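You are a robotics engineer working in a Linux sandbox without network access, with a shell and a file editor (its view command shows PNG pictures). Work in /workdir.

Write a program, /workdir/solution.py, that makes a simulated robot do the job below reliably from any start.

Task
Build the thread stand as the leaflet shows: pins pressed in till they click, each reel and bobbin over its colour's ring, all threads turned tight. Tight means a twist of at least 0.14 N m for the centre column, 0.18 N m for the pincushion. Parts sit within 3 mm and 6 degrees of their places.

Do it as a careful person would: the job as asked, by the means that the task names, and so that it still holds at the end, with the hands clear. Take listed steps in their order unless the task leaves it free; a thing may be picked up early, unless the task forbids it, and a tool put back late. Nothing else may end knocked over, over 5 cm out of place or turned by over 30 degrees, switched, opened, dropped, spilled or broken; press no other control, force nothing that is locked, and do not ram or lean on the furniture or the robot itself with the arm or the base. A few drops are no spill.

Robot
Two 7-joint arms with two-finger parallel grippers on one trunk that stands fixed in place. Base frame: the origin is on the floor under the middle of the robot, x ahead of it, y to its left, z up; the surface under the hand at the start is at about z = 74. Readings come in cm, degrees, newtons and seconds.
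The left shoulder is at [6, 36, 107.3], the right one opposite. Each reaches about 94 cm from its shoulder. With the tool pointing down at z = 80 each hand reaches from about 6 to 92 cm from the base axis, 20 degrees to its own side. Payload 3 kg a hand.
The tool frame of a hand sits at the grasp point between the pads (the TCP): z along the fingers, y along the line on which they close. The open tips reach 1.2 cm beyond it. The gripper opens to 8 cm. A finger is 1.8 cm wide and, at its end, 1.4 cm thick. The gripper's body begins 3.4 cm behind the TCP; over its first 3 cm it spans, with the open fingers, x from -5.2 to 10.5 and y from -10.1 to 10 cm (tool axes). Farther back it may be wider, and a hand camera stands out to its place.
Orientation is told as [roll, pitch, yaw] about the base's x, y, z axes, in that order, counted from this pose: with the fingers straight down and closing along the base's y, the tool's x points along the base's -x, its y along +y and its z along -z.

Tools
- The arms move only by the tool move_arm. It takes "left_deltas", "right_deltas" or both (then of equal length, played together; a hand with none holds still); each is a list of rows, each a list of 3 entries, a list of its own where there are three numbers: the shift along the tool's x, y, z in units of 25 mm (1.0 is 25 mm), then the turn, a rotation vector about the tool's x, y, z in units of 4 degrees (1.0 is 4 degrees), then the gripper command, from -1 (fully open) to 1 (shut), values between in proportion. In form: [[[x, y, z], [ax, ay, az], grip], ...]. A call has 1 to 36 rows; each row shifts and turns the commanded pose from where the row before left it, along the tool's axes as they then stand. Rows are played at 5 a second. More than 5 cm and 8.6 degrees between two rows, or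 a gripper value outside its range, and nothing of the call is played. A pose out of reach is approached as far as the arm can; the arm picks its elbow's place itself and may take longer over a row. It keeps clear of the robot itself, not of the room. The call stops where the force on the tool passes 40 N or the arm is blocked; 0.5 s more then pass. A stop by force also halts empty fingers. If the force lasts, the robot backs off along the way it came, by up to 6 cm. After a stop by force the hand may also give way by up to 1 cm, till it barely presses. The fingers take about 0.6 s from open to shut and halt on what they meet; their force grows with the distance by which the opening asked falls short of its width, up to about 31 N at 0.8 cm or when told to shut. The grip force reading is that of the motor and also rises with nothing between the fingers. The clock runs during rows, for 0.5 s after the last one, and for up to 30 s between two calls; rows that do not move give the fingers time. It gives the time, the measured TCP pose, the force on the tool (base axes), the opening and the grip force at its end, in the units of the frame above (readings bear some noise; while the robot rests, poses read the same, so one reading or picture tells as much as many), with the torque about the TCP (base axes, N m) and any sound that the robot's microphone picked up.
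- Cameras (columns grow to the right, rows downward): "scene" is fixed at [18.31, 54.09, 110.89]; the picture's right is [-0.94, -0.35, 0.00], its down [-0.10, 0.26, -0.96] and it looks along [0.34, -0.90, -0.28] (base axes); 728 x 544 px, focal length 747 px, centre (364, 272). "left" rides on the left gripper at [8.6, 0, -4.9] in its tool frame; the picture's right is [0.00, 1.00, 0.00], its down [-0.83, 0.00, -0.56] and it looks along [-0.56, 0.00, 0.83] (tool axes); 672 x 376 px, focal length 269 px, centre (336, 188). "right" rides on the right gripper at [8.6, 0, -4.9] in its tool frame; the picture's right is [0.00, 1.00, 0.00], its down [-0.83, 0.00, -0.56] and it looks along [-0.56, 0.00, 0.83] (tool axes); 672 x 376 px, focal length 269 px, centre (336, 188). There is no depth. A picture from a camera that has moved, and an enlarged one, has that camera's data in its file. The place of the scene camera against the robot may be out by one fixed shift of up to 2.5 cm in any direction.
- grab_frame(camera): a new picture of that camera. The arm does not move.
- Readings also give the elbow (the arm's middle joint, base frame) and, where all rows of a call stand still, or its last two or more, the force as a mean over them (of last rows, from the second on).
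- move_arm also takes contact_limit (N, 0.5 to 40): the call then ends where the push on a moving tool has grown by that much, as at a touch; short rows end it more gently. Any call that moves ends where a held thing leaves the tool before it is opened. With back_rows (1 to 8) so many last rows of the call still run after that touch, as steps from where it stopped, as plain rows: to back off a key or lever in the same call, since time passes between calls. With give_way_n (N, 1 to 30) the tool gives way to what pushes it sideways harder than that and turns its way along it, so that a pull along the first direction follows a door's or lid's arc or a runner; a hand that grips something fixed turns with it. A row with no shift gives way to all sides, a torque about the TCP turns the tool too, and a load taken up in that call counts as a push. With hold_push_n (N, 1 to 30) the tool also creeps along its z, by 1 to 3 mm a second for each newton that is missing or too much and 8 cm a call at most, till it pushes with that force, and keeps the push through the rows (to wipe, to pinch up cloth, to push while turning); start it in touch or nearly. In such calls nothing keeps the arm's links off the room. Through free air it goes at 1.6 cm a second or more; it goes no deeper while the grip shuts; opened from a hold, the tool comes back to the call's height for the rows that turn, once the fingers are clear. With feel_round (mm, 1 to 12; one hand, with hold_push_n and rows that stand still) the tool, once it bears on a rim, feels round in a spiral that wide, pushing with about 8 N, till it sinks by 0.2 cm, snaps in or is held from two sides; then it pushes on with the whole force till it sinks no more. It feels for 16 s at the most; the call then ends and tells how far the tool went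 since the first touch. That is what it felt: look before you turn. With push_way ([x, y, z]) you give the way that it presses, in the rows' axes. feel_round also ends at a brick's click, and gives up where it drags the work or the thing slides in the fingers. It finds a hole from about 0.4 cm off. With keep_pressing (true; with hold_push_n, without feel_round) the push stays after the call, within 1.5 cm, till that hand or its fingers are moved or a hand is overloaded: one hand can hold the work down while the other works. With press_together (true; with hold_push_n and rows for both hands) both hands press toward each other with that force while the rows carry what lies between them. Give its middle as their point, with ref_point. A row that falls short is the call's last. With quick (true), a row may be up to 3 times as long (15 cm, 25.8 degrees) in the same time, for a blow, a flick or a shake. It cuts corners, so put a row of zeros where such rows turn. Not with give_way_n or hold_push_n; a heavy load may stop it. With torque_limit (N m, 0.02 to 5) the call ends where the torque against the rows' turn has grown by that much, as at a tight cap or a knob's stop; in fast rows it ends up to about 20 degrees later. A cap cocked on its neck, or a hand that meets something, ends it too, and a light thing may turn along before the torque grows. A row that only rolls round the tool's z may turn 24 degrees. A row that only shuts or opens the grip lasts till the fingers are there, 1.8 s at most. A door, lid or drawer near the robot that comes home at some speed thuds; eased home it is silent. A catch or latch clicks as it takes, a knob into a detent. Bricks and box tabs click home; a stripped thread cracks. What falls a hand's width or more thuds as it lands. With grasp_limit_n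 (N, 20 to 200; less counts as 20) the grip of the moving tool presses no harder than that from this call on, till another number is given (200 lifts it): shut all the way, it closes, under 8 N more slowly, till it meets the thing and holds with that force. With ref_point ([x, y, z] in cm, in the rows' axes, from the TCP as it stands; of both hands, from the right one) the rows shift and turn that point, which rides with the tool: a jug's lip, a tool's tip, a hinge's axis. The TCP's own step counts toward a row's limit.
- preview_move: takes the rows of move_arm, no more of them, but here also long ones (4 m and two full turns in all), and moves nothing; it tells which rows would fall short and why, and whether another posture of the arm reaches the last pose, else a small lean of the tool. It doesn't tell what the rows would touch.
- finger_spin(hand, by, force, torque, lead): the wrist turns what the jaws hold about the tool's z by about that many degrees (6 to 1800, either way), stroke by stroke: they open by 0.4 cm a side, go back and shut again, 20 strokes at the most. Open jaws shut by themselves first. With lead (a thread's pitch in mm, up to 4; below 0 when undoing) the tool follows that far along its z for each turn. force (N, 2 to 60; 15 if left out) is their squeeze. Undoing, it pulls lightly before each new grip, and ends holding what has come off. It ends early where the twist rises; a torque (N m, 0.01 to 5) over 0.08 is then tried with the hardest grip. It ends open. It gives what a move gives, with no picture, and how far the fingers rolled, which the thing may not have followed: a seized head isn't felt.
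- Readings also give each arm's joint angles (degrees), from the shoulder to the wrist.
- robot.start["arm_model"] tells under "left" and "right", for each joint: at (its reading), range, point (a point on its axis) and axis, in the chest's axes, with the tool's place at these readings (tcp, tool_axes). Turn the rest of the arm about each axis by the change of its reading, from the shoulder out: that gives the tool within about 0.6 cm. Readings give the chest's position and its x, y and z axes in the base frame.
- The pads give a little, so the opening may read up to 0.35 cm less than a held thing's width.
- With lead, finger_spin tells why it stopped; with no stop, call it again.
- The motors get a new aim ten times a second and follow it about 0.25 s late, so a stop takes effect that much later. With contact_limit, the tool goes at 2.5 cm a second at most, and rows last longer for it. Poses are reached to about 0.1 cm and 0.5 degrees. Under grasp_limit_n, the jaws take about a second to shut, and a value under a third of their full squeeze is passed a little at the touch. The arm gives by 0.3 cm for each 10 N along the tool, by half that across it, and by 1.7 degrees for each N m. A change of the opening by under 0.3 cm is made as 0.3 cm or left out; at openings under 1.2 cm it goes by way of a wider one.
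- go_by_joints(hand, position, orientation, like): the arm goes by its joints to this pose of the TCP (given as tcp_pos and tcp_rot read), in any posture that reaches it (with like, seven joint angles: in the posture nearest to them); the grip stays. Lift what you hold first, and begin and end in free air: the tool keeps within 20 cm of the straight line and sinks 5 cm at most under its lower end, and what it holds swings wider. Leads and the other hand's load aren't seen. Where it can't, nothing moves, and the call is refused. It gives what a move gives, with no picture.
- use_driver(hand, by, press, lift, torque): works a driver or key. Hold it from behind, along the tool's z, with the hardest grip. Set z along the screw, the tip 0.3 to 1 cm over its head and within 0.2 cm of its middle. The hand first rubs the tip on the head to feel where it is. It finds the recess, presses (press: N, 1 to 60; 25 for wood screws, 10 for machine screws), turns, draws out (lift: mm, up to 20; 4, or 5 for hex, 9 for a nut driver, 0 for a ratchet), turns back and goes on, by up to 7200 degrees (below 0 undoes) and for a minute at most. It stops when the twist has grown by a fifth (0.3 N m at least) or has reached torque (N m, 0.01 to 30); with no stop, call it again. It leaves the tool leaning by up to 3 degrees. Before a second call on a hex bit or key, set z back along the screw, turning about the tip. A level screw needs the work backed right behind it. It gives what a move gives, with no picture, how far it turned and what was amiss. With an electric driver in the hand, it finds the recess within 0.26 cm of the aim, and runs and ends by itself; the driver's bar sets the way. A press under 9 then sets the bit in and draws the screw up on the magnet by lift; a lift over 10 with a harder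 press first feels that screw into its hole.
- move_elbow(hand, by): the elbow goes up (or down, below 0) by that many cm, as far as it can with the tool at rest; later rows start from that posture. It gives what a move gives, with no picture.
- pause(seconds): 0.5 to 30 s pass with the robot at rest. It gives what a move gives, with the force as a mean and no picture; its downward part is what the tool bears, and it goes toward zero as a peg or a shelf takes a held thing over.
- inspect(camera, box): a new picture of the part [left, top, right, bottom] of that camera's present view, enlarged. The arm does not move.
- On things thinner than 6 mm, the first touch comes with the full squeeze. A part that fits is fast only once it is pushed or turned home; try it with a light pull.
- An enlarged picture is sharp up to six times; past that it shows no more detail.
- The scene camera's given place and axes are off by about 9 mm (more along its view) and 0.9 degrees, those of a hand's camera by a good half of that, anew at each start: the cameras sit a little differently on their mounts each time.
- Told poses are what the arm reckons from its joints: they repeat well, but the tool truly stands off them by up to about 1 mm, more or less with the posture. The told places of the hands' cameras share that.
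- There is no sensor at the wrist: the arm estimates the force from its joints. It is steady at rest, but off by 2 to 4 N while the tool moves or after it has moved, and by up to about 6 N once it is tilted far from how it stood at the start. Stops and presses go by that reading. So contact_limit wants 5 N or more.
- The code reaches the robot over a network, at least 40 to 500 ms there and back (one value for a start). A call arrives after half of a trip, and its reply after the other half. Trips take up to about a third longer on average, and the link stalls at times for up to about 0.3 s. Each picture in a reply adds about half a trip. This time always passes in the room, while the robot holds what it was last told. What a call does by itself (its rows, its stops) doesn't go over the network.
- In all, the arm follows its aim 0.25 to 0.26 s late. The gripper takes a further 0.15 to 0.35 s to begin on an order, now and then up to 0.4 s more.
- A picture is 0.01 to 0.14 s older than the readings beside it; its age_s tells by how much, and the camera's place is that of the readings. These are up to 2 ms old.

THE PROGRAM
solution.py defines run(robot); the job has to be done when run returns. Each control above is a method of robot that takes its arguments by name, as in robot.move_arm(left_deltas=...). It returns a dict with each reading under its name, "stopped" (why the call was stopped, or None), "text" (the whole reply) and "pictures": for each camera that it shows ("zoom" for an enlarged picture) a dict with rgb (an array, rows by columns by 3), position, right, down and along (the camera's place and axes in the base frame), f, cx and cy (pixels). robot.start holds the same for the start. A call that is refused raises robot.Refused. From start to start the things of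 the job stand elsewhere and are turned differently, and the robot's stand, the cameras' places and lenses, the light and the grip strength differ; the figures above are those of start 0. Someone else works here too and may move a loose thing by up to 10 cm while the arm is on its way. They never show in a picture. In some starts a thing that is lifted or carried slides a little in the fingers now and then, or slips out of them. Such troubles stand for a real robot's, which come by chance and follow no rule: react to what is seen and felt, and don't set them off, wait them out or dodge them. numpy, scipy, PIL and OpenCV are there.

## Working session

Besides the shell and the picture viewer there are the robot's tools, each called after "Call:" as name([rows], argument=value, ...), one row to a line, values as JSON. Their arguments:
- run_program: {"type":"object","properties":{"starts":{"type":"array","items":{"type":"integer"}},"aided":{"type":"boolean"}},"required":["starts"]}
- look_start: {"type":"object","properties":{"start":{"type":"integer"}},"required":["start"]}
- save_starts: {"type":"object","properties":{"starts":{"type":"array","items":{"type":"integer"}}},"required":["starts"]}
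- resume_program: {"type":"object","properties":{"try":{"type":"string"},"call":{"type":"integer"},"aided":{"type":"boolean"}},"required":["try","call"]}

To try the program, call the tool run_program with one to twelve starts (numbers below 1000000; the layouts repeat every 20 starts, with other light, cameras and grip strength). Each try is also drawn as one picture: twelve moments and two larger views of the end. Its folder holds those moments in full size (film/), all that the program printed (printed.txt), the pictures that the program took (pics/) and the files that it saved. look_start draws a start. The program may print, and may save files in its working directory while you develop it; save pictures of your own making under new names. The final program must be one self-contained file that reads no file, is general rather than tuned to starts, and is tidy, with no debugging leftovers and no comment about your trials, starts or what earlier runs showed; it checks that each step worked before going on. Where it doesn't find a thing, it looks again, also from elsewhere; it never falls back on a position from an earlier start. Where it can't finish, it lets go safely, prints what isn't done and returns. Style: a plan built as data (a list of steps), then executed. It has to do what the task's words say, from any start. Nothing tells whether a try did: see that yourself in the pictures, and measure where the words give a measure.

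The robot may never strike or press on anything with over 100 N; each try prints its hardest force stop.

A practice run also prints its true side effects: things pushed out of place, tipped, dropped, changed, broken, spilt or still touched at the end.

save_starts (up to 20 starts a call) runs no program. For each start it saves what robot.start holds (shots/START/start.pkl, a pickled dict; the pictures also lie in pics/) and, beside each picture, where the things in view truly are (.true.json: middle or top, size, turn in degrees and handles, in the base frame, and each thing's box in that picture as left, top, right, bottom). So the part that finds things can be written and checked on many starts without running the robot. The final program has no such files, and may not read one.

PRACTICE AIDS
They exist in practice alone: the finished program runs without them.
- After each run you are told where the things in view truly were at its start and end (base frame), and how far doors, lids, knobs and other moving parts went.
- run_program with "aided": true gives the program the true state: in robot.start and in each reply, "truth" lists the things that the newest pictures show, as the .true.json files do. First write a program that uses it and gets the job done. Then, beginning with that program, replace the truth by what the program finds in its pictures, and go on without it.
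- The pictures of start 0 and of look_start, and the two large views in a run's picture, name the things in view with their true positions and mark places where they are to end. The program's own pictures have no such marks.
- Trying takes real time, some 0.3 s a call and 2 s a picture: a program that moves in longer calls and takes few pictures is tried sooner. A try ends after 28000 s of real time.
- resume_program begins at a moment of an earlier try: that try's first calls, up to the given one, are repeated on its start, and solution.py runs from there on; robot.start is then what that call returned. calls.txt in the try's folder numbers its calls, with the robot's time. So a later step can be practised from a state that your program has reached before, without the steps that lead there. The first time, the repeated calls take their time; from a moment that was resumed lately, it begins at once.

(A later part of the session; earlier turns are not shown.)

```bash
cd /workdir && ls && cat build.sh && wc -l src/*.py dev/tail.py && cat src/10_shapes.py
```

```text
build.sh
dev
montage.py
old
pics
runs
shots
solution.py
src
start0
#!/bin/bash
# ./build.sh [dev|final]
cd /workdir; cat src/[0-9]*.py > dev/sol.py
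[ "$1" = dev ] && cat dev/sol.py dev/tail.py > solution.py
[ "$1" = final ] && cp dev/sol.py solution.py
python -c "import ast;ast.parse(open('dev/sol.py').read())"
  352 src/10_shapes.py
  265 src/20_vision.py
  240 src/30_arm.py
  166 src/40_bench.py
  163 src/50_planner.py
  357 src/60_job.py
   82 dev/tail.py
 1625 total
"""Builds the thread stand: column, pins, reels, bobbins, thimble, dish and pincushion.

Lengths are in cm and angles in degrees. Every part is found by fitting its known shape to the
pictures of a hand camera, which is first calibrated on the rings of the stand's base. Grips and
paths are planned against what was found. PLAN, near the end, lists the leaflet's steps.
"""
from collections import namedtuple
from dataclasses import dataclass, replace
from itertools import chain, product

import cv2
import numpy as np
from scipy.ndimage import map_coordinates
from scipy.optimize import least_squares
from scipy.spatial import Delaunay, cKDTree
from scipy.spatial.transform import Rotation

TABLE = 74.0
UP = np.array([0.0, 0.0, 1.0])
LEVEL = np.array([1.0, 1.0, 0.0])


class Trouble(Exception):
    """Something did not work out as planned; it may be worth another try."""


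class Slipped(Trouble):
    """The named part is no longer between the fingers."""


# ---------------------------------------------------------------- geometry

def length(vector):
    return np.linalg.norm(vector, axis=-1)


def unit(vector):
    return vector / (length(vector)[..., None] + 1e-12)


def dot(first, second):
    return (first * second).sum(-1)


def spin(rotation_vector):
    return Rotation.from_rotvec(np.radians(rotation_vector)).as_matrix()


def spin_of(rotation):
    return np.degrees(Rotation.from_matrix(np.array(rotation)).as_rotvec())


def turn(axis, degrees):
    """The rotation (or a stack of them) about the x, y or z axis."""
    return spin(np.asarray(degrees, float)[..., None] * np.eye(3)["xyz".index(axis)])


def angle_between(first, second):
    return np.degrees(np.arccos(np.clip(dot(unit(first), unit(second)), -1, 1)))


def angle_about(axis, first, second):
    return np.degrees(np.arctan2(dot(axis, np.cross(first, second)), dot(first, second)))


def bearing(vector):
    return np.degrees(np.arctan2(vector[..., 1], vector[..., 0]))


def wrapped(degrees, middle=0):
    return (degrees - middle + 180) % 360 - 180 + middle


def ramp(value, low, high):
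    return np.clip((value - low) / (high - low), 0, 1)


def spread(low, high, spacing):
    return np.linspace(low, high, int(np.ceil((high - low) / spacing)) + 1)


def lattice(*axes):
    return np.stack(np.meshgrid(*axes, indexing="ij"), -1).reshape(-1, len(axes))


def circle(radius, height, count):
    angles = (np.arange(count) + 0.5) * 2 * np.pi / count
    return np.stack([radius * np.cos(angles), radius * np.sin(angles), np.full(count, float(height))], 1)


def box_skin(box, spacing):
    """Points on the sides and the top of a box, given as its ranges in x, y and z."""
    points = lattice(*(spread(low, high, spacing) for low, high in box))
    low, high = np.array(box).T
    return points[np.isclose(points, high).any(1) | np.isclose(points[:, :2], low[:2]).any(1)]


class Pose:
    """A place with an orientation, or a whole array of them."""

    def __init__(self, origin=(0, 0, 0), frame=np.eye(3)):
        origin, frame = np.asarray(origin, float), np.asarray(frame, float)
        count = np.broadcast_shapes(origin.shape[:-1], frame.shape[:-2])
        self.origin, self.frame = np.broadcast_to(origin, count + (3,)), np.broadcast_to(frame, count + (3, 3))
        self.axis, self.height = self.frame[..., 2], self.origin[..., 2]

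    def __len__(self):
        return len(self.origin)

    def __getitem__(self, index):
        return Pose(self.origin[index], self.frame[index])

    def __matmul__(self, other):
        return Pose(self.at(other.origin), self.frame @ other.frame)

    def at(self, local):
        return self.origin + np.einsum("...ij,...j->...i", self.frame, local)

    def inverse(self):
        back = self.frame.swapaxes(-1, -2)
        return Pose(-np.einsum("...ij,...j->...i", back, self.origin), back)

    def shifted(self, by):
        return Pose(self.origin + by, self.frame)

    def raised(self, by):
        return self.shifted(np.asarray(by)[..., None] * UP)

    def turned(self, rotation, about):
        return Pose(about, rotation) @ self.shifted(-about)


def joined(poses):
    poses = list(poses)
    return Pose(np.concatenate([pose.origin.reshape(-1, 3) for pose in poses]),
                np.concatenate([pose.frame.reshape(-1, 3, 3) for pose in poses]))


# ---------------------------------------------------------------- shapes

# What a camera sees of a shape: points on its edges, and spots on faces of a known colour.
Marks = namedtuple("Marks", "points tangents weights spots colours")


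class Solid:
    """A shape that is known by points on its surface, about that spacing apart."""

    def __init__(self, skin, spacing):
        self.skin, self.spacing = skin, spacing
        self.middle = (skin.min(0) + skin.max(0)) / 2
        self.size = length(skin - self.middle).max()


class Turned(Solid):
    """A solid of revolution about z, standing on z = 0.

    The outline runs up the outside as (radius, height, whether the face that follows has the colour).
    """

    def __init__(self, colour, outline):
        self.colour, self.corners, self.painted = colour, np.array(outline, float)[:, :2], np.array(outline)[:, 2] > 0
        self.radius, self.height = self.corners.max(0)
        sides = np.roll(self.corners, -1, 0) - self.corners
        self.normals = unit(sides[:, ::-1] * [1, -1])
        section = np.zeros((int(self.height * 50) + 4, int(self.radius * 50) + 4), np.uint8)
        cv2.fillPoly(section, [np.round(self.corners * 50 + [0, 1]).astype(np.int32)], 1)
        self.section, self.known = cv2.erode(section, np.ones((3, 3), np.uint8)), {}
        skin = np.vstack([circle(r, z, 4 * int(r * 3) + 4) for start, side in zip(self.corners, sides)
                          for r, z in start + np.outer(spread(0, length(side), 0.5), unit(side))])
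        super().__init__(skin[np.unique(np.round(skin / 0.25), axis=0, return_index=True)[1]], 0.55)
        self.middle = self.height / 2 * UP

    def hides(self, points, eye):
        """Whether the solid itself stands between its points and the eye."""
        rays = points[:, None] + unit(eye - points)[:, None] * np.arange(0.08, 2 * self.size, 0.06)[:, None]
        rows = np.clip(np.round(rays[..., 2] * 50 + 1), 0, len(self.section) - 1)
        columns = np.clip(np.round(length(rays[..., :2]) * 50), 0, self.section.shape[1] - 1)
        return self.section[rows.astype(int), columns.astype(int)].any(1)

    def facing(self, face, points, eye):
        return dot(self.normals[face, 0] * unit(points * LEVEL) + self.normals[face, 1] * UP, unit(eye - points))

    def edges(self, eye, spacing):
        """Rims and side lines as seen from an eye in the x-z plane, each as points, tangents and weights."""
        for face, (start, end) in enumerate(zip(self.corners, np.roll(self.corners, -1, 0))):
            if start[0] > 0:
                rim = circle(*start, int(2 * np.pi * start[0] / spacing) + 6)
                before, after = self.facing(face - 1, rim, eye) > 0, self.facing(face, rim, eye) > 0
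                crease = 0.4 * (self.normals[face - 1] @ self.normals[face] < 0.75)
                inner = 1.0 if self.painted[face - 1] != self.painted[face] else crease
                yield rim, unit(np.cross(UP, rim)), np.where(before != after, 1.0, (before & after) * inner)
            outward, upward = self.normals[face]
            grazing = (start[0] * outward - upward * (eye[2] - start[1])) / (outward * eye[0] + 1e-9)
            count = int(length(end - start) / spacing + 0.5)
            if abs(grazing) < 1 and start[0] + end[0] > 0 and count:
                stations = start + np.outer((np.arange(count) + 0.5) / count, end - start)
                for sign in (1, -1):
                    plane = np.array([[grazing, sign * np.sqrt(1 - grazing ** 2), 0], UP])
                    yield stations @ plane, np.tile(unit((end - start) @ plane), (count, 1)), np.ones(count)

    def spots(self, eye):
        """A dozen points, spread evenly over what the eye sees of the coloured faces."""
        places, areas = [np.zeros((0, 3))], [np.zeros(0)]
        for face in np.flatnonzero(self.painted):
            start, end = self.corners[face], self.corners[(face + 1) % len(self.corners)]
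            count = int(length(end - start) / 0.6) + 1
            for station in start + np.outer((np.arange(count) + 0.5) / count, end - start):
                places.append(circle(*station, 23))
                cosine = self.facing(face, places[-1], eye)
                areas.append(station[0] * length(end - start) / count * cosine * (cosine > 0.3))
        places = np.vstack(places)
        total = np.cumsum(np.concatenate(areas) * ~self.hides(places, eye))
        return places[np.searchsorted(total, (np.arange(12) + 0.5) / 12 * total[-1])] if total.any() else places[:0]

    def marks_from(self, eye, spacing):
        points, tangents, weights = map(np.concatenate, zip(*self.edges(eye, spacing)))
        keep = np.flatnonzero(weights)
        keep, spots = keep[~self.hides(points[keep], eye)], self.spots(eye)
        return Marks(points[keep], tangents[keep], weights[keep], spots, np.full(len(spots), self.colour, object))

    def marks(self, pose, eye, spacing):
        """The marks that the eye sees at this pose, in the pose's own axes."""
        eye = pose.inverse().at(eye)
        back = turn("z", -bearing(eye))
        marks = self.marks_from(back @ eye, spacing)
        return marks._replace(points=marks.points @ back, tangents=marks.tangents @ back, spots=marks.spots @ back)

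    def grouped_marks(self, poses, eye):
        """For many poses: (indices, frames, marks) for each group that is seen from about the same side."""
        eyes = poses.inverse().at(eye) - self.middle
        frames = poses.frame @ turn("z", bearing(eyes))
        codes = (np.minimum(angle_between(eyes, UP), 179) // 7.5
                 + 100 * np.round(2 * np.log2(np.maximum(length(eyes), 2 * self.size)))).astype(int)
        for code in np.unique(codes):
            if code not in self.known:
                offset = turn("y", (code % 100 + 0.5) * 7.5) @ UP * 2 ** (code // 100 / 2)
                self.known[code] = self.marks_from(self.middle + offset, max(0.2, 0.18 * np.sqrt(self.radius * self.size)))
            members = np.flatnonzero(codes == code)
            yield members, frames[members], self.known[code]


class Board(Solid):
    """A shape that is found by the flat pattern on its face."""

    def __init__(self, strokes, spots, skin, spacing):
        super().__init__(skin, spacing)
        points = np.vstack([stroke[1:-1] for stroke in strokes])
        tangents = np.vstack([unit(stroke[2:] - stroke[:-2]) for stroke in strokes])
        places, colours = zip(*spots)
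        self.pattern = Marks(points, tangents, np.ones(len(points)), np.array(places, float), np.array(colours, object))

    def marks(self, pose, eye, spacing):
        return self.pattern

    def grouped_marks(self, poses, eye):
        yield np.arange(len(poses)), poses.frame, self.pattern


def line(start, end, spacing):
    return np.linspace(start, end, int(length(np.subtract(end, start)) / spacing) + 3)


def loop(centre, radius, count):
    return (np.array(centre) + circle(radius, 0, count))[np.arange(-1, count + 1) % count]


def reel_shape(colour):
    return Turned(colour, [(0.43, 0, 0), (0.87, 0, 1), (1.36, 0, 0), (1.6, 0, 0), (1.6, 0.3, 0), (1.54, 0.3, 1),
                           (1.54, 3.9, 0), (1.6, 3.9, 0), (1.6, 4.2, 0), (1.36, 4.2, 1), (0.87, 4.2, 0), (0.43, 4.2, 0)])


def bobbin_shape(colour):
    return Turned(colour, [(0.41, 0, 0), (0.57, 0, 1), (0.9, 0, 0), (1.05, 0, 0), (1.05, 0.08, 0), (0.98, 0.08, 1),
                           (0.98, 1.1, 0), (1.05, 1.1, 0), (1.05, 1.18, 0), (0.9, 1.18, 1), (0.57, 1.18, 0), (0.41, 1.18, 0)])


COLUMN = Turned("wood", [(0, 1, 0), (0.45, 1, 0), (0.45, 0, 1), (1.6, 0, 1), (1.6, 0.8, 1), (1.2, 1.5, 1), (1.2, 7, 1),
                         (1.6, 7.7, 1), (1.6, 8.5, 1), (0.38, 8.5, 0), (0.38, 10, 0), (0.3, 10.2, 0), (0, 10.2, 0)])
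PIN = Turned(None, [(0, 0, 0), (0.15, 0, 0), (0.25, 0.2, 0), (0.25, 1.1, 0), (0.8, 1.1, 0), (0.8, 1.3, 0),
                    (0.25, 1.3, 0), (0.25, 7.3, 0), (0.12, 7.65, 0), (0, 7.65, 0)])
THIMBLE = Turned("brass", [(0, 2, 0), (0.6, 1.8, 0), (0.76, 0, 1), (0.9, 0, 1), (0.9, 0.2, 1), (0.72, 1.85, 1),
                           (0.5, 2.2, 1), (0, 2.2, 0)])
DISH = Turned("walnut", [(0.45, 0, 1), (4.4, 0, 1), (4.8, 0.45, 1), (4.8, 1.8, 1), (4.4, 1.8, 1), (4.4, 0.8, 1),
                         (4.0, 0.45, 1), (0.45, 0.45, 0)])
CUSHION = Turned("pink", [(0, 1, 0), (0.45, 1, 0), (0.45, 0, 0), (1.38, 0, 0), (1.38, 1.7, 0), (2.1, 2.2, 0), (2.1, 3.2, 0),
                          (1.85, 3.2, 1), (2.05, 3.8, 1), (1.8, 4.45, 1), (1.35, 4.8, 1), (0.7, 5.05, 1), (0, 5.1, 0)])
STUD = Turned(None, [(0, 0, 0), (0.38, 0, 0), (0.38, 1.2, 0), (0.3, 1.4, 0), (0, 1.4, 0)])
PEG = Turned("wood", [(0, 0, 1), (0.58, 0, 1), (0.58, 1.1, 1), (0.4, 1.5, 1), (0, 1.5, 0)])

# Places on the base and on the pin rack, in their own frames, whose origins lie on the table.
DECK = 2.2
RINGS = {"green": (6.2, -3.6), "blue": (6.2, 3.6), "yellow": (-6.2, 3.6), "red": (-6.2, -3.6)}
CENTRE, PEG_PLACE = (0, 0), (0, -4.7)
RACK_TOP = 1.6
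RACK_HOLES = [(0, y) for y in (-7.5, -2.5, 2.5, 7.5)]
PIN_FOOT = 1.1


def base_shape():
    strokes = [loop((*place, DECK), radius, count) for place in RINGS.values() for radius, count in ((2.15, 41), (1.19, 23))]
    spots = [(spot + (*place, 0), colour) for colour, place in RINGS.items() for spot in circle(1.7, DECK, 4)]
    skin = box_skin(((-9.5, 9.5), (-6.6, 6.6), (0, DECK)), 0.8)
    return Board(strokes, spots, skin[length(np.maximum(np.abs(skin[:, :2]) - [7.3, 4.4], 0)) < 2.5], 0.8)


def rack_shape():
    strokes = [loop((*hole, RACK_TOP + 0.2), 0.8, 11) for hole in RACK_HOLES]
    strokes += [line((x, -9.4, RACK_TOP), (x, 9.4, RACK_TOP), 0.8) for x in (-1.5, 1.5)]
    strokes += [line((-1.4, y, RACK_TOP), (1.4, y, RACK_TOP), 0.4) for y in (-9.5, 9.5)]
    spots = [((x, y, RACK_TOP), "wood") for x in (-0.9, 0.9) for y in (-9, -5, 0, 5, 9)]
    return Board(strokes, spots, box_skin(((-1.5, 1.5), (-9.5, 9.5), (0, RACK_TOP)), 0.8), 0.8)


def leaflet_shape():
    """The leaning leaflet; its origin is under the middle of its lower edge, and x points behind it."""
    def at(across, up):
        return np.array([up * np.sin(np.radians(30)), across, up * np.cos(np.radians(30))])

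    strokes = [line(at(-20.5, up), at(20.5, up), 1.2) for up in (0.8, 1.6, 10.3, 19)]
    strokes += [line(at(across, 1.6), at(across, 20), 0.8) for across in (-21, -20, 0, 20, 21)]
    strokes += [line(at(across, 2.5), at(across, 8.2), 0.5) for across in (-14.8, -5)]
    spots = [(at(across, up), "paper") for across in (-18, -2, 2, 18) for up in (2.5, 7)]
    spots += [(at(across, 5.3), "walnut") for across in (-14, -13, -7, -6)]
    return Board(strokes, spots, np.array([at(*place) for place in lattice(spread(-21, 21, 1), spread(0, 30.5, 1))]), 1)


BASE, RACK, LEAFLET = base_shape(), rack_shape(), leaflet_shape()

# The next job on the bench begins beyond the rack's left end: flat things first, then tall ones.
NEXT_JOB = Solid(np.vstack([box_skin(((-18, 6), (17.5, 28), (0, 2.6)), 1.5), box_skin(((-18, 8), (28, 45), (0, 16)), 1.5),
                            box_skin(((24, 40), (18, 45), (0, 27)), 1.5)]), 1.5)


@dataclass(frozen=True, eq=False)
class Thing:
    """A shape at a pose; the pose is None while the thing's whereabouts are unknown."""
    name: str
    shape: Solid
    pose: Pose = None

    @property
    def centre(self):
        return self.pose.at(self.shape.middle)

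    @property
    def skin(self):
        return self.pose.at(self.shape.skin)

    def posed(self, pose):
        return replace(self, pose=pose)
```

```bash
cd /workdir && cat src/20_vision.py
```

```text
# ---------------------------------------------------------------- pictures

# Colour: middle and half width of its hues, and the range of its saturation.
PAINT = {"red": (4, 11, 0.42, 1), "yellow": (48, 9, 0.52, 1), "green": (118, 38, 0.30, 1),
         "blue": (230, 25, 0.22, 1), "pink": (334, 18, 0.33, 1), "brass": (38, 7, 0.70, 1),
         "wood": (34, 8, 0.36, 0.70), "walnut": (19, 8, 0.40, 0.85), "paper": (0, 180, 0, 0.26)}
TABLE_TINT = np.array([1.13, 1.0, 0.76])

# How well a pose matches the pictures, in its edges and in its colours, and how much of it they show.
Match = namedtuple("Match", "edges colour shown")


class Picture:
    """One picture with its camera, corrected by the mount's error (a shift and a turn in camera axes)."""

    def __init__(self, shot, mount, balance, fingers):
        self.raw, self.fingers = np.asarray(shot["rgb"], np.float32), fingers
        self.size = np.array(self.raw.shape[1::-1])
        axes = np.column_stack([shot["right"], shot["down"], shot["along"]])
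        self.told = Pose(shot["position"], Rotation.from_matrix(axes).as_matrix())
        self.focal, self.centre = shot["f"], np.array([shot["cx"], shot["cy"]]) - 0.5
        self.remount(mount)
        self.rebalance(balance)
        self.cover([])

    def remount(self, mount):
        camera = self.told @ Pose(mount[:3], spin(mount[3:]))
        self.eye, self.axes = camera.origin, camera.frame

    def rebalance(self, balance):
        self.rgb, self.cache = cv2.GaussianBlur(self.raw * np.float32(balance), (0, 0), 0.7), {}

    def project(self, points):
        local = (points - self.eye) @ self.axes
        return self.centre + self.focal * local[..., :2] / np.maximum(local[..., 2:], 0.5), local[..., 2]

    def cover(self, things):
        """Notes, at half size, how far off the surfaces are that hide whatever lies behind them."""
        self.layers, self.nearest = {None: np.full(self.size[::-1] // 2 + 1, np.inf, np.float32)}, {}
        for thing in [*things, self.fingers]:
            pixels, depths = self.project(thing.skin)
            widths = thing.shape.spacing * self.focal / np.maximum(depths, 2)
            near = (depths > 2) & (np.abs(pixels - self.size / 2) < self.size / 2 + widths[:, None] / 2).all(1)
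            if near.any():
                layer = self.layers[None].copy()
                columns, rows = (np.clip(pixels[near], 0, self.size) / 2).astype(int).T
                np.minimum.at(layer, (rows, columns), depths[near] + thing.shape.spacing)
                width = int(np.percentile(widths[near], 90) / 4) * 2 + 3
                self.layers[thing.name] = cv2.erode(layer, np.ones((width, width), np.uint8))

    def cells(self, pixels, depths, name):
        """The flat indices of these pixels, and whether a point of the named thing can be seen there."""
        if name not in self.nearest:
            nearest = np.min([layer for key, layer in self.layers.items() if key != name], 0)
            self.nearest[name] = nearest.repeat(2, 0).repeat(2, 1)[:self.size[1], :self.size[0]].ravel()
        across, down = pixels[..., 0], pixels[..., 1]
        inside = (across > 2) & (down > 2) & (across < self.size[0] - 3) & (down < self.size[1] - 3) & (depths > 1)
        index = ((down + 0.5).astype(np.int32) * int(self.size[0]) + (across + 0.5).astype(np.int32)) * inside
        return index, inside & (depths < self.nearest[name][index])

    def shows(self, points, name):
        return self.cells(*self.project(points), name)[1]

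    def likeness(self, colour):
        """How much each pixel looks like the colour, from 0 to 1."""
        if colour not in self.cache:
            hue, saturation, value = cv2.split(cv2.cvtColor(self.rgb / 255, cv2.COLOR_RGB2HSV))
            middle, width, low, high = PAINT[colour]
            self.cache[colour] = (ramp(np.abs(wrapped(hue - middle)), width + 6, width) * ramp(value, 0.03, 0.08)
                                  * ramp(saturation, low - 0.12, low) * ramp(saturation, high + 0.12, high)).ravel()
        return self.cache[colour]

    def grain(self, blur):
        """The direction of the edge at each pixel as a doubled angle; its length tells how clear the edge is."""
        level = round(2 * np.log2(max(blur, 0.7)))
        if level not in self.cache:
            sigma = 2 ** (level / 2)
            red, green, blue = cv2.split(np.log(cv2.GaussianBlur(self.rgb, (0, 0), 0.5 * sigma) + 20))
            channels = cv2.merge([(red + green + blue) / 3, 2 * (red - green), 1.5 * (green - blue)])
            across, down = (cv2.Scharr(channels, -1, *order, scale=1 / 32) for order in ((1, 0), (0, 1)))
            xx, yy, xy = (cv2.GaussianBlur(dot(a, b), (0, 0), 0.8 * sigma)
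                          for a, b in ((across, across), (down, down), (across, down)))
            energy = xx + yy + 4 * np.median(xx + yy) + (0.012 / sigma) ** 2
            self.cache[level] = ((yy - xx) / energy).ravel(), (-2 * xy / energy).ravel()
        return self.cache[level]

    def nearest_edges(self, pixels, normals, reach):
        """For each pixel, the offset along its normal to the strongest edge within reach, and how clear that is."""
        offsets = np.arange(-np.ceil(reach) - 1.5, np.ceil(reach) + 1.6, 0.5)
        places = pixels[:, None] + normals[:, None] * offsets[:, None]
        tangents = (normals[:, ::-1] * [1, -1])[:, None]
        profile = np.mean([[map_coordinates(channel, (places + side * tangents).T[::-1], order=1, mode="nearest")
                            for channel in cv2.split(self.rgb)] for side in (-1, 0, 1)], 0).T
        strength, offsets = length(profile[:, 4:] - profile[:, :-4]), offsets[3:-3]
        left, peak, right = strength[:, :-2], strength[:, 1:-1], strength[:, 2:]
        worth = peak * ((peak >= left) & (peak > right)) / (1 + (offsets / reach) ** 2)
        best = np.arange(len(pixels)), worth.argmax(1)
        shift = 0.25 * (left[best] - right[best]) / np.minimum(left[best] - 2 * peak[best] + right[best], -1e-6)
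        return offsets[best[1]] + np.clip(shift, -0.5, 0.5), ramp(worth[best], 2, 12)


def rate(thing, poses, pictures, coarseness, most=400):
    """The Match of the thing at each pose, using at most so many of its edge points."""
    shape, sums = thing.shape, np.zeros((4, len(poses)))
    centres = poses.at(shape.middle)
    for picture in pictures:
        pixels, depths = picture.project(centres)
        margin = picture.focal * shape.size / np.maximum(depths[:, None], 1)
        near = np.flatnonzero((depths > 3) & ((pixels > -margin) & (pixels < picture.size + margin)).all(1))
        for first in range(0, len(near), 600000 // most):
            chunk = near[first:first + 600000 // most]
            cosine, sine = picture.grain(0.35 * coarseness * picture.focal / np.median(depths[near]))
            for members, frames, marks in shape.grouped_marks(poses[chunk], picture.eye):
                rows, some = chunk[members], slice(None, None, len(marks.points) // most + 1)
                into = np.float32(frames.swapaxes(1, 2) @ picture.axes)
                start = np.float32((poses.origin[rows] - picture.eye) @ picture.axes)[:, None]
                local = np.float32(np.vstack([marks.spots, marks.points[some]])) @ into + start
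                flat = local[..., :2] / np.maximum(local[..., 2:], 0.5)
                index, seen = picture.cells(np.float32(picture.centre) + picture.focal * flat, local[..., 2], thing.name)
                count = len(marks.spots)
                for spot, colour in enumerate(marks.colours):
                    sums[0, rows] += picture.likeness(colour)[index[:, spot]] * seen[:, spot] / count
                    sums[1, rows] += seen[:, spot] / count
                index, seen, tangents = index[:, count:], seen[:, count:], np.float32(marks.tangents[some]) @ into
                dx, dy = np.moveaxis(tangents[..., :2] - flat[:, count:] * tangents[..., 2:], -1, 0)
                agree = ((dx * dx - dy * dy) * cosine[index] + 2 * dx * dy * sine[index]) / (dx * dx + dy * dy + 1e-6)
                weights = marks.weights[some] / marks.weights[some].sum()
                sums[2, rows] += (agree * seen) @ weights
                sums[3, rows] += seen @ weights
    return Match(sums[2] / np.maximum(sums[3], 0.7), (sums[0] + 0.05) / (sums[1] + 0.05), sums[3])


def judge(thing, pictures):
    return Match(*(value[0] for value in rate(thing, thing.pose[None], pictures, 0.1)))


def merit(match):
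    return match.edges * (0.3 + 0.7 * match.colour)


def edge_misses(thing, picture, reach):
    """Pairs the thing's edges with those in the picture; gives a function that measures the misses at any pose."""
    scale = picture.focal / max(length(thing.centre - picture.eye), 4)
    marks = thing.shape.marks(thing.pose, picture.eye, np.clip(4 / scale, 0.08, 0.3))
    seen = picture.shows(thing.pose.at(marks.points), thing.name)
    points = marks.points[seen]
    pixels = picture.project(thing.pose.at(points))[0]
    tangents = picture.project(thing.pose.at(points + 0.01 * marks.tangents[seen]))[0] - pixels
    normals, reach = unit(tangents[:, ::-1] * [1, -1]), max(1.5, reach * scale)
    offsets, clear = picture.nearest_edges(pixels, normals, reach)
    goals, weights = pixels + normals * offsets[:, None], np.sqrt(clear * marks.weights[seen])

    def misses(pose):
        miss = dot(picture.project(pose.at(points))[0] - goals, normals) / max(0.5, 0.3 * reach)
        return weights * np.sign(miss) * np.sqrt(np.log1p(miss * miss))

    return misses


def ways(shifts, turns=(0, 0, 0), frame=np.eye(3)):
    """The motions, along and about the frame's axes, that a fit may make; each is as large as is to be expected."""
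    rows = np.diag(np.concatenate([shifts, turns]).astype(float))
    return (rows.reshape(6, 2, 3) @ frame.T).reshape(6, 6)[rows.any(1)]


def nudge(thing, motion):
    """The pose that shifts the thing, and turns it about its centre, by this motion."""
    return Pose(thing.centre + motion[:3], spin(motion[3:])) @ Pose(-thing.centre)


def fit(thing, pictures, freedom, reaches=(0.25, 0.12, 0.06), riders=()):
    """The thing, moved in the ways of its freedom till its edges and its riders' lie on those in the pictures."""
    amounts = np.zeros(len(freedom))
    for reach in reaches:
        motion = nudge(thing, amounts @ freedom)
        pairs = [(member.pose, edge_misses(member.posed(motion @ member.pose), picture, reach))
                 for member in (thing, *riders) for picture in pictures]

        def all_misses(trial):
            moved = nudge(thing, trial @ freedom)
            return np.concatenate([trial] + [misses(moved @ pose) for pose, misses in pairs])

        amounts = least_squares(all_misses, amounts, max_nfev=12).x
    return thing.posed(nudge(thing, amounts @ freedom) @ thing.pose)


def search(thing, poses, pictures, coarseness, freedom, finalists=4):
    """The thing at the best of the poses, refined, with its merit; the poses lie about that coarseness apart."""
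    for most, keep in ((12, 30000), (30, 2000)):
        if len(poses) > keep:
            match = rate(thing, poses, pictures, 1.5 * coarseness, most)
            poses = poses[np.argsort(-merit(match))[:keep]]
    merits, centres = merit(rate(thing, poses, pictures, coarseness)), poses.at(thing.shape.middle)
    results = [(thing, 0.0)]
    while len(results) <= finalists and merits.max(initial=0) > max(0.1, 0.5 * max(score for _, score in results)):
        best = merits.argmax()
        rough = thing.posed(poses[best])
        showing = [picture for picture in pictures if picture.shows(rough.skin, thing.name).any()]
        found = fit(rough, showing, freedom, (coarseness, 0.5 * coarseness, 0.2 * coarseness, 0.05))
        results.append((found, merit(judge(found, pictures))))
        alike = np.einsum("nij,ij->n", poses.frame, poses.frame[best]) > 2.6
        merits[alike & (length(centres - centres[best]) < 2.5 * coarseness)] = 0
    return max(results, key=lambda result: result[1])


def resting(shape, places, frames, floor):
    """Poses with each frame, and the shape's middle over each place, that rest on a floor of this height."""
    frames = np.reshape(frames, (-1, 3, 3))
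    offsets = -(frames @ shape.middle)
    offsets[:, 2] = floor - (shape.skin @ frames[:, 2].T).min(0)
    origins = np.column_stack([places, np.zeros(len(places))])[:, None] + offsets
    return Pose(origins.reshape(-1, 3), np.tile(frames, (len(places), 1, 1)))


def around(centre, reach, spacing):
    places = lattice(*[spread(-reach, reach, spacing)] * 2)
    return centre[:2] + places[length(places) <= reach]


def calibrate(base, pictures):
    """The mount error of the camera that took these pictures of the base, and the base where it truly is."""
    rings = [(*place, DECK) for place in RINGS.values()]
    freedom = ways((2, 2, 0.02), (0, 0, 20))
    sightings = []
    for picture in pictures:
        poses = resting(BASE, around(base.centre, 3.5, 0.4), base.pose.frame @ turn("z", [-4, 0, 4]), TABLE)
        seen, score = search(base, poses, [picture], 0.5, ways((0.5, 0.5, 0.5), (0, 0, 5)), finalists=1)
        if score > 0.3:
            sightings.append((picture, picture.project(seen.pose.at(rings))[0]))
    if len(sightings) < 3:
        raise Trouble("too few pictures show the base's rings")

    def apply(trial):
        for picture in pictures:
            picture.remount(0.5 * trial[:6])
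        return nudge(base, trial[6:] @ freedom) @ base.pose

    def ring_misses(trial):
        centres = apply(trial).at(rings)
        return np.concatenate([trial] + [(picture.project(centres)[0] - pixels).ravel() for picture, pixels in sightings])

    values = least_squares(ring_misses, np.zeros(10), loss="soft_l1").x
    for reach in (0.25, 0.12, 0.06):
        moved = base.posed(apply(values))
        pairs = [edge_misses(moved, picture, reach) for picture, _ in sightings]

        def all_misses(trial):
            pose = apply(trial)
            return np.concatenate([trial] + [0.5 * misses(pose) for misses in pairs])

        values = least_squares(all_misses, values, max_nfev=20).x
    return 0.5 * values[:6], base.posed(apply(values))


def colour_balance(base, pictures):
    """The gains for red, green and blue that take the camera's cast out of the table round the base."""
    points = np.vstack([circle(radius, TABLE, 60) for radius in (13, 15, 17)]) + base.centre * LEVEL
    samples = []
    for picture in pictures:
        index, seen = picture.cells(*picture.project(points), "table")
        samples.append(picture.raw.reshape(-1, 3)[index[seen]] + 1)
    samples = np.vstack(samples)
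    return np.clip(TABLE_TINT / np.median(samples / samples[:, 1:2], 0), 0.85, 1.18)
```

```bash
cd /workdir && cat src/30_arm.py
```

```text
# ---------------------------------------------------------------- the arms

DOWN = turn("y", 180)
CAMERA = Pose((8.6, 0, -4.9), turn("y", -34.2) @ turn("z", 90))
UPPER_ARM, FOREARM, ELBOW_OFFSET, WRIST_OFFSET, HAND_LENGTH = 31.6, 38.4, 8.25, 8.8, 20.7

# The hand in the tool's axes, as ranges of x, |y| and z. A finger's y counts from its pad.
FINGER = [((-0.9, 0.9), (0, 1.4), (-0.7, 1.2)), ((-1, 1), (0.2, 2.1), (-2, -0.7)), ((-1, 1), (0.5, 2.7), (-3.4, -2))]
BODY = [((-2.2, 2.2), (-10.3, 10.3), (-5, -3.3)), ((-2.8, 2.8), (-10.4, 10.4), (-10, -5)),
        ((-5.6, 0), (-1.8, 1.8), (-8.4, -4.2)), ((7.1, 11.4), (-1.6, 1.6), (-8.1, -4.4)), ((0, 9), (-1.2, 1.2), (-13, -6)),
        ((-6, 6), (-9.8, 9.8), (-17, -9.8)), ((-7, 7), (-7, 7), (-28, -17))]
PLENTY = 2.5


def finger_boxes(opening):
    return [(x, np.add(y, opening / 2), z) for x, y, z in FINGER]


def fingers_at(tool, opening):
    skin = np.vstack([lattice(*(spread(low + 0.15, high - 0.15, 0.4) for low, high in box)) for box in finger_boxes(opening)])
    return Thing("fingers", Solid(np.vstack([skin, skin * [1, -1, 1]]), 0.45), tool)


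def hand_frame(yaw, tilt):
    """Fingers down, turned by yaw; a tilt above zero swings the camera up over the fingers."""
    return turn("z", yaw) @ DOWN @ turn("y", tilt)


def upright(tools):
    return tools.axis[..., 2] < -0.9995


def yaw_of(tool):
    return bearing(tool.frame[..., 1]) - 90


def lowest(tools, boxes):
    corners = np.vstack([lattice(*box) for box in boxes])
    return tools.height + (tools.frame[..., 2, :] @ np.vstack([corners, corners * [1, -1, 1]]).T).min(-1)


def hand_room(tools, opening, cloud, load=None):
    """How far the hand and its load stay from the table and from the cloud's points, at each tool pose."""
    room = np.minimum(lowest(tools, BODY) - TABLE, PLENTY)
    room[lowest(tools, finger_boxes(opening)) < TABLE + 0.1] = 0
    boxes = np.float32(finger_boxes(opening) + BODY)
    for index in range(len(tools)):
        local = np.float32((cloud - tools.origin[index]) @ tools.frame[index])
        near = local[(np.abs(local - np.float32([2.5, 0, -10])) < np.float32([13, 13.5, 22])).all(1)]
        x, y, z = near[:, 0], np.abs(near[:, 1]), near[:, 2]
        for (x0, x1), (y0, y1), (z0, z1) in boxes:
            gaps = np.maximum(np.maximum(np.maximum(x0 - x, x - x1), np.maximum(y0 - y, y - y1)), np.maximum(z0 - z, z - z1))
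            room[index] = gaps.min(initial=room[index])
        if load:
            inside = (local - load.pose.origin) @ load.pose.frame - load.shape.middle
            gaps = np.maximum(length(inside[:, :2]) - load.shape.radius, np.abs(inside[:, 2]) - load.shape.height / 2)
            room[index] = min(gaps.min(initial=room[index]), tools[index].at(load.skin)[:, 2].min() - TABLE)
    return room


def way(start, end, stride, swing=0):
    """Poses from start to end, a stride apart at most; the tool swings about the vertical on the way."""
    swing = wrapped(yaw_of(end) - yaw_of(start), swing)
    shift, rest = end.origin - start.origin, spin_of(start.frame.T @ turn("z", -swing) @ end.frame)
    count = int(max(length(shift), (abs(swing) + length(rest)) / 2.6) / stride) + 1
    shares = np.arange(1, count + 1)[:, None] / count
    return Pose(start.origin + shares * shift, turn("z", shares[:, 0] * swing) @ start.frame @ spin(shares * rest))


def apart(first, second):
    """The distance and the angle between two poses."""
    return length(first.origin - second.origin), length(spin_of(first.frame.swapaxes(-1, -2) @ second.frame))


class Arm:
    """One arm with its gripper and camera. Its aim is the pose that was last commanded."""

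    def __init__(self, robot, side):
        self.robot, self.side = robot, side
        model = robot.start["arm_model"][side]
        self.shoulder = np.add(robot.start["chest position"], model["point"][0])
        self.limits = np.array([(-150, 150), (-90, 90), (-90, 90), (37, 167), (-125, 125), (14, 165),
                                np.add(model["range"][6], (12, -12))])
        self.home = Pose((38, 1.4 * self.shoulder[1], 108), DOWN)
        lens = robot.start["pictures"][side]
        self.focal, self.view = lens["f"], 2 * np.array([lens["cx"], lens["cy"]])
        self.mount, self.balance, self.calibrated = np.zeros(6), np.ones(3), False
        self.opening, self.load = 8.0, None
        self.read(robot.start)
        self.aim = self.pose

    def read(self, reply):
        frame = Rotation.from_euler("xyz", reply[f"{self.side}_tcp_rot"], degrees=True).as_matrix() @ DOWN
        self.pose, self.width = Pose(reply[f"{self.side}_tcp_pos"], frame), reply[f"{self.side}_grip_width"]

    def call(self, control, **arguments):
        reply = getattr(self.robot, control)(**arguments)
        self.read(reply)
        distance, angle = apart(self.pose, self.aim)
        if distance > 0.25 or angle > 1.2:
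            self.aim = self.pose
        return reply

    def posture(self, tools):
        """The joint angles that reach each pose with the elbow up, and points along the forearm."""
        flange, approach = tools.at((0, 0, -HAND_LENGTH)) - self.shoulder, tools.axis
        upper, lower = np.hypot(UPPER_ARM, ELBOW_OFFSET), np.hypot(FOREARM, ELBOW_OFFSET)
        upper_skew, lower_skew = np.arctan2(ELBOW_OFFSET, UPPER_ARM), np.arctan2(ELBOW_OFFSET, FOREARM)
        forearm = outward = unit(flange * LEVEL)
        for _ in range(10):
            guide = np.where(upright(tools)[..., None], outward, forearm)
            sideways = unit(guide - dot(guide, approach)[..., None] * approach)
            wrist = flange - WRIST_OFFSET * sideways
            bend = np.arccos(np.clip((dot(wrist, wrist) - upper ** 2 - lower ** 2) / (2 * upper * lower), -1, 1))
            lean = (np.radians(angle_between(wrist, UP)) - upper_skew
                    - np.arctan2(lower * np.sin(bend), upper + lower * np.cos(bend)))
            elbow = bend + upper_skew + lower_skew
            forearm = unit(wrist * LEVEL) * np.sin(lean + elbow)[..., None] + UP * np.cos(lean + elbow)[..., None]
        hinge = np.cross(sideways, approach)
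        joints = [bearing(wrist), np.degrees(lean), 0 * lean, np.degrees(elbow),
                  angle_about(forearm, np.cross(UP, unit(wrist * LEVEL)), hinge), angle_about(hinge, forearm, approach),
                  wrapped(angle_about(approach, hinge, tools.frame[..., 1]), self.limits[6].mean())]
        return np.stack(joints, -1), np.stack([self.shoulder + wrist - back * forearm for back in (0, 8, 16)], -2)

    def ease(self, tools, cloud):
        """By how many degrees the joints keep inside their limits; below zero if the forearm meets something."""
        joints, forearm = self.posture(tools)
        joints[..., 5] += 30 * upright(tools)  # An upright hand passes the straight wrist without a flip.
        margin = np.minimum(joints - self.limits[:, 0], self.limits[:, 1] - joints).min(-1)
        gaps = np.minimum(cKDTree(cloud).query(forearm, distance_upper_bound=10)[0], forearm[..., 2] - TABLE)
        return np.where(gaps.min(-1) > 8.5, margin, -90)

    def play(self, poses, openings=None, **options):
        """Commands the poses, a row each; gives the last reply."""
        grips = 1 - np.broadcast_to(self.opening if openings is None else openings, len(poses)) / 4
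        for first in range(0, len(poses), 36):
            rows = []
            for index in range(first, min(first + 36, len(poses))):
                step, self.aim = self.aim.inverse() @ poses[index], poses[index]
                rows.append([(step.origin / 2.5).tolist(), (spin_of(step.frame) / 4).tolist(), float(grips[index])])
            self.opening = 4 * (1 - rows[-1][2])
            reply = self.call("move_arm", **{f"{self.side}_deltas": rows}, **options)
            if reply["stopped"] or apart(self.pose, poses[index])[0] > 1.5:
                break
        if self.load and (reply["stopped"] or self.width < 0.15):
            self.call("pause", seconds=0.8)
            if self.width < 0.15:
                name, self.load = self.load.name, None
                raise Slipped(name)
        return reply

    def rest(self, rows, **options):
        return self.play(joined([self.aim] * rows), **options)

    def grip(self, opening):
        self.opening = opening
        self.rest(3)

    def glide(self, goal, stride=0.6, **options):
        """A short straight move that ends at rest."""
        return self.play(joined([way(self.aim, goal, stride), goal, goal]), **options)

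    def settle(self, goal):
        """Glides to the goal and takes out what the joints' friction leaves of the way."""
        self.glide(goal)
        for _ in range(3):
            miss = (goal.origin - self.pose.origin) * LEVEL
            if length(miss) < 0.05:
                break
            self.glide(self.aim.shifted(0.8 * miss))

    def sweep(self, start, end, stride):
        """A way on which the wrist goes round the shoulder, so that the joints stay between their values at its ends."""
        ends = joined([start, end])
        joints, wrists = self.posture(ends)[0], ends.at((0, 0, -HAND_LENGTH)) - self.shoulder
        poses = joined([start, way(start, end, stride / 8, np.diff(joints[:, 0] - joints[:, 6])[0])])
        radii, bearings = (np.linspace(*values, len(poses)) for values in (length(wrists * LEVEL), bearing(wrists)))
        wrists = self.shoulder + radii[:, None] * turn("z", bearings)[..., 0]
        poses = poses.shifted((wrists - poses.at((0, 0, -HAND_LENGTH))) * LEVEL)
        distances, angles = apart(poses[:-1], poses[1:])
        progress = np.cumsum(np.maximum(distances, angles / 2.6))
        marks = spread(0, progress[-1], stride)[1:-1]
        return joined([poses[1 + np.searchsorted(progress, marks)], end])

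    def crossings(self, start, end, stride):
        """A sweep from start to end, and then one for which the hand is first set upright."""
        yield self.sweep(start, end, stride)
        first, second = (Pose(pose.origin - HAND_LENGTH * pose.axis * LEVEL, hand_frame(yaw_of(pose), 0)) for pose in (start, end))
        yield joined(self.sweep(*leg, stride) for leg in ((start, first), (first, second), (second, end)))

    def route(self, goal, cloud, opening):
        """The lowest clear way up, across and down to the goal, as these three legs."""
        slack = min(0, self.ease(self.aim, cloud)) - 6
        for height in min(self.aim.height, goal.height) + np.arange(0, 32, 1.2):
            start, end = (pose.raised(max(0, height - pose.height)) for pose in (self.aim, goal))
            for across in self.crossings(start, end, 1.5):
                poses = joined([start, across])
                if (self.ease(poses, cloud).min() > slack and np.abs(np.diff(self.posture(poses)[0], axis=0)).max() < 40
                        and all(hand_room(poses, width, cloud, self.load).min() > 0.9 for width in {opening, self.opening})):
                    return way(self.aim, start, 1.2), across[(len(across) - 1) % 2::2], way(end, goal, 1.2)
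        raise Trouble(f"the {self.side} arm finds no clear way")

    def travel(self, goal, cloud, opening=None):
        """Goes to the goal; the fingers change to the new opening once they are clear."""
        opening = self.opening if opening is None else opening
        for _ in range(2):
            up, across, down = self.route(goal, cloud, opening)
            poses = joined([up, up[-1], across, across[-1], down, goal, goal, goal])
            reply = self.play(poses, np.where(np.arange(len(poses)) <= len(up), self.opening, opening))
            distance, angle = apart(self.pose, goal)
            if distance < 0.5 and angle < 2.5:
                return
            if reply["stopped"]:
                self.glide(self.aim.raised(2))
                raise Trouble(f"the {self.side} arm was stopped: {reply['stopped']}")
            self.untangle()
        raise Trouble(f"the {self.side} arm falls short of its goal")

    def untangle(self):
        """Brings the joints back into the posture that the plans count on, high over the bench."""
        self.glide(self.aim.raised(max(0, 100 - self.aim.height)), 2)
        outward = unit((self.aim.origin - self.shoulder) * LEVEL)
        goal = Pose(self.shoulder + 48 * outward, hand_frame(bearing(outward), 0))
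        self.call("go_by_joints", hand=self.side, position=goal.origin.tolist(),
                  orientation=[0, 0, float(bearing(outward))], like=self.posture(goal)[0].tolist())

    def picture(self, points=None):
        """A picture of the whole view, or enlarged round these points."""
        if points is None:
            shot = self.robot.grab_frame(camera=self.side)["pictures"][self.side]
        else:
            local = (self.pose @ CAMERA).inverse().at(points)
            pixels = self.view / 2 + self.focal * local[:, :2] / np.maximum(local[:, 2:], 2)
            size = self.view * np.clip(((np.ptp(pixels, axis=0) + 40) / self.view).max(), 0.25, 1)
            corner = np.clip((pixels.min(0) + pixels.max(0) - size) / 2, 0, self.view - size)
            box = [int(value) for value in (*corner, *(corner + size))]
            shot = self.robot.inspect(camera=self.side, box=box)["pictures"]["zoom"]
        return Picture(shot, self.mount, self.balance, fingers_at(self.pose, self.width))
```

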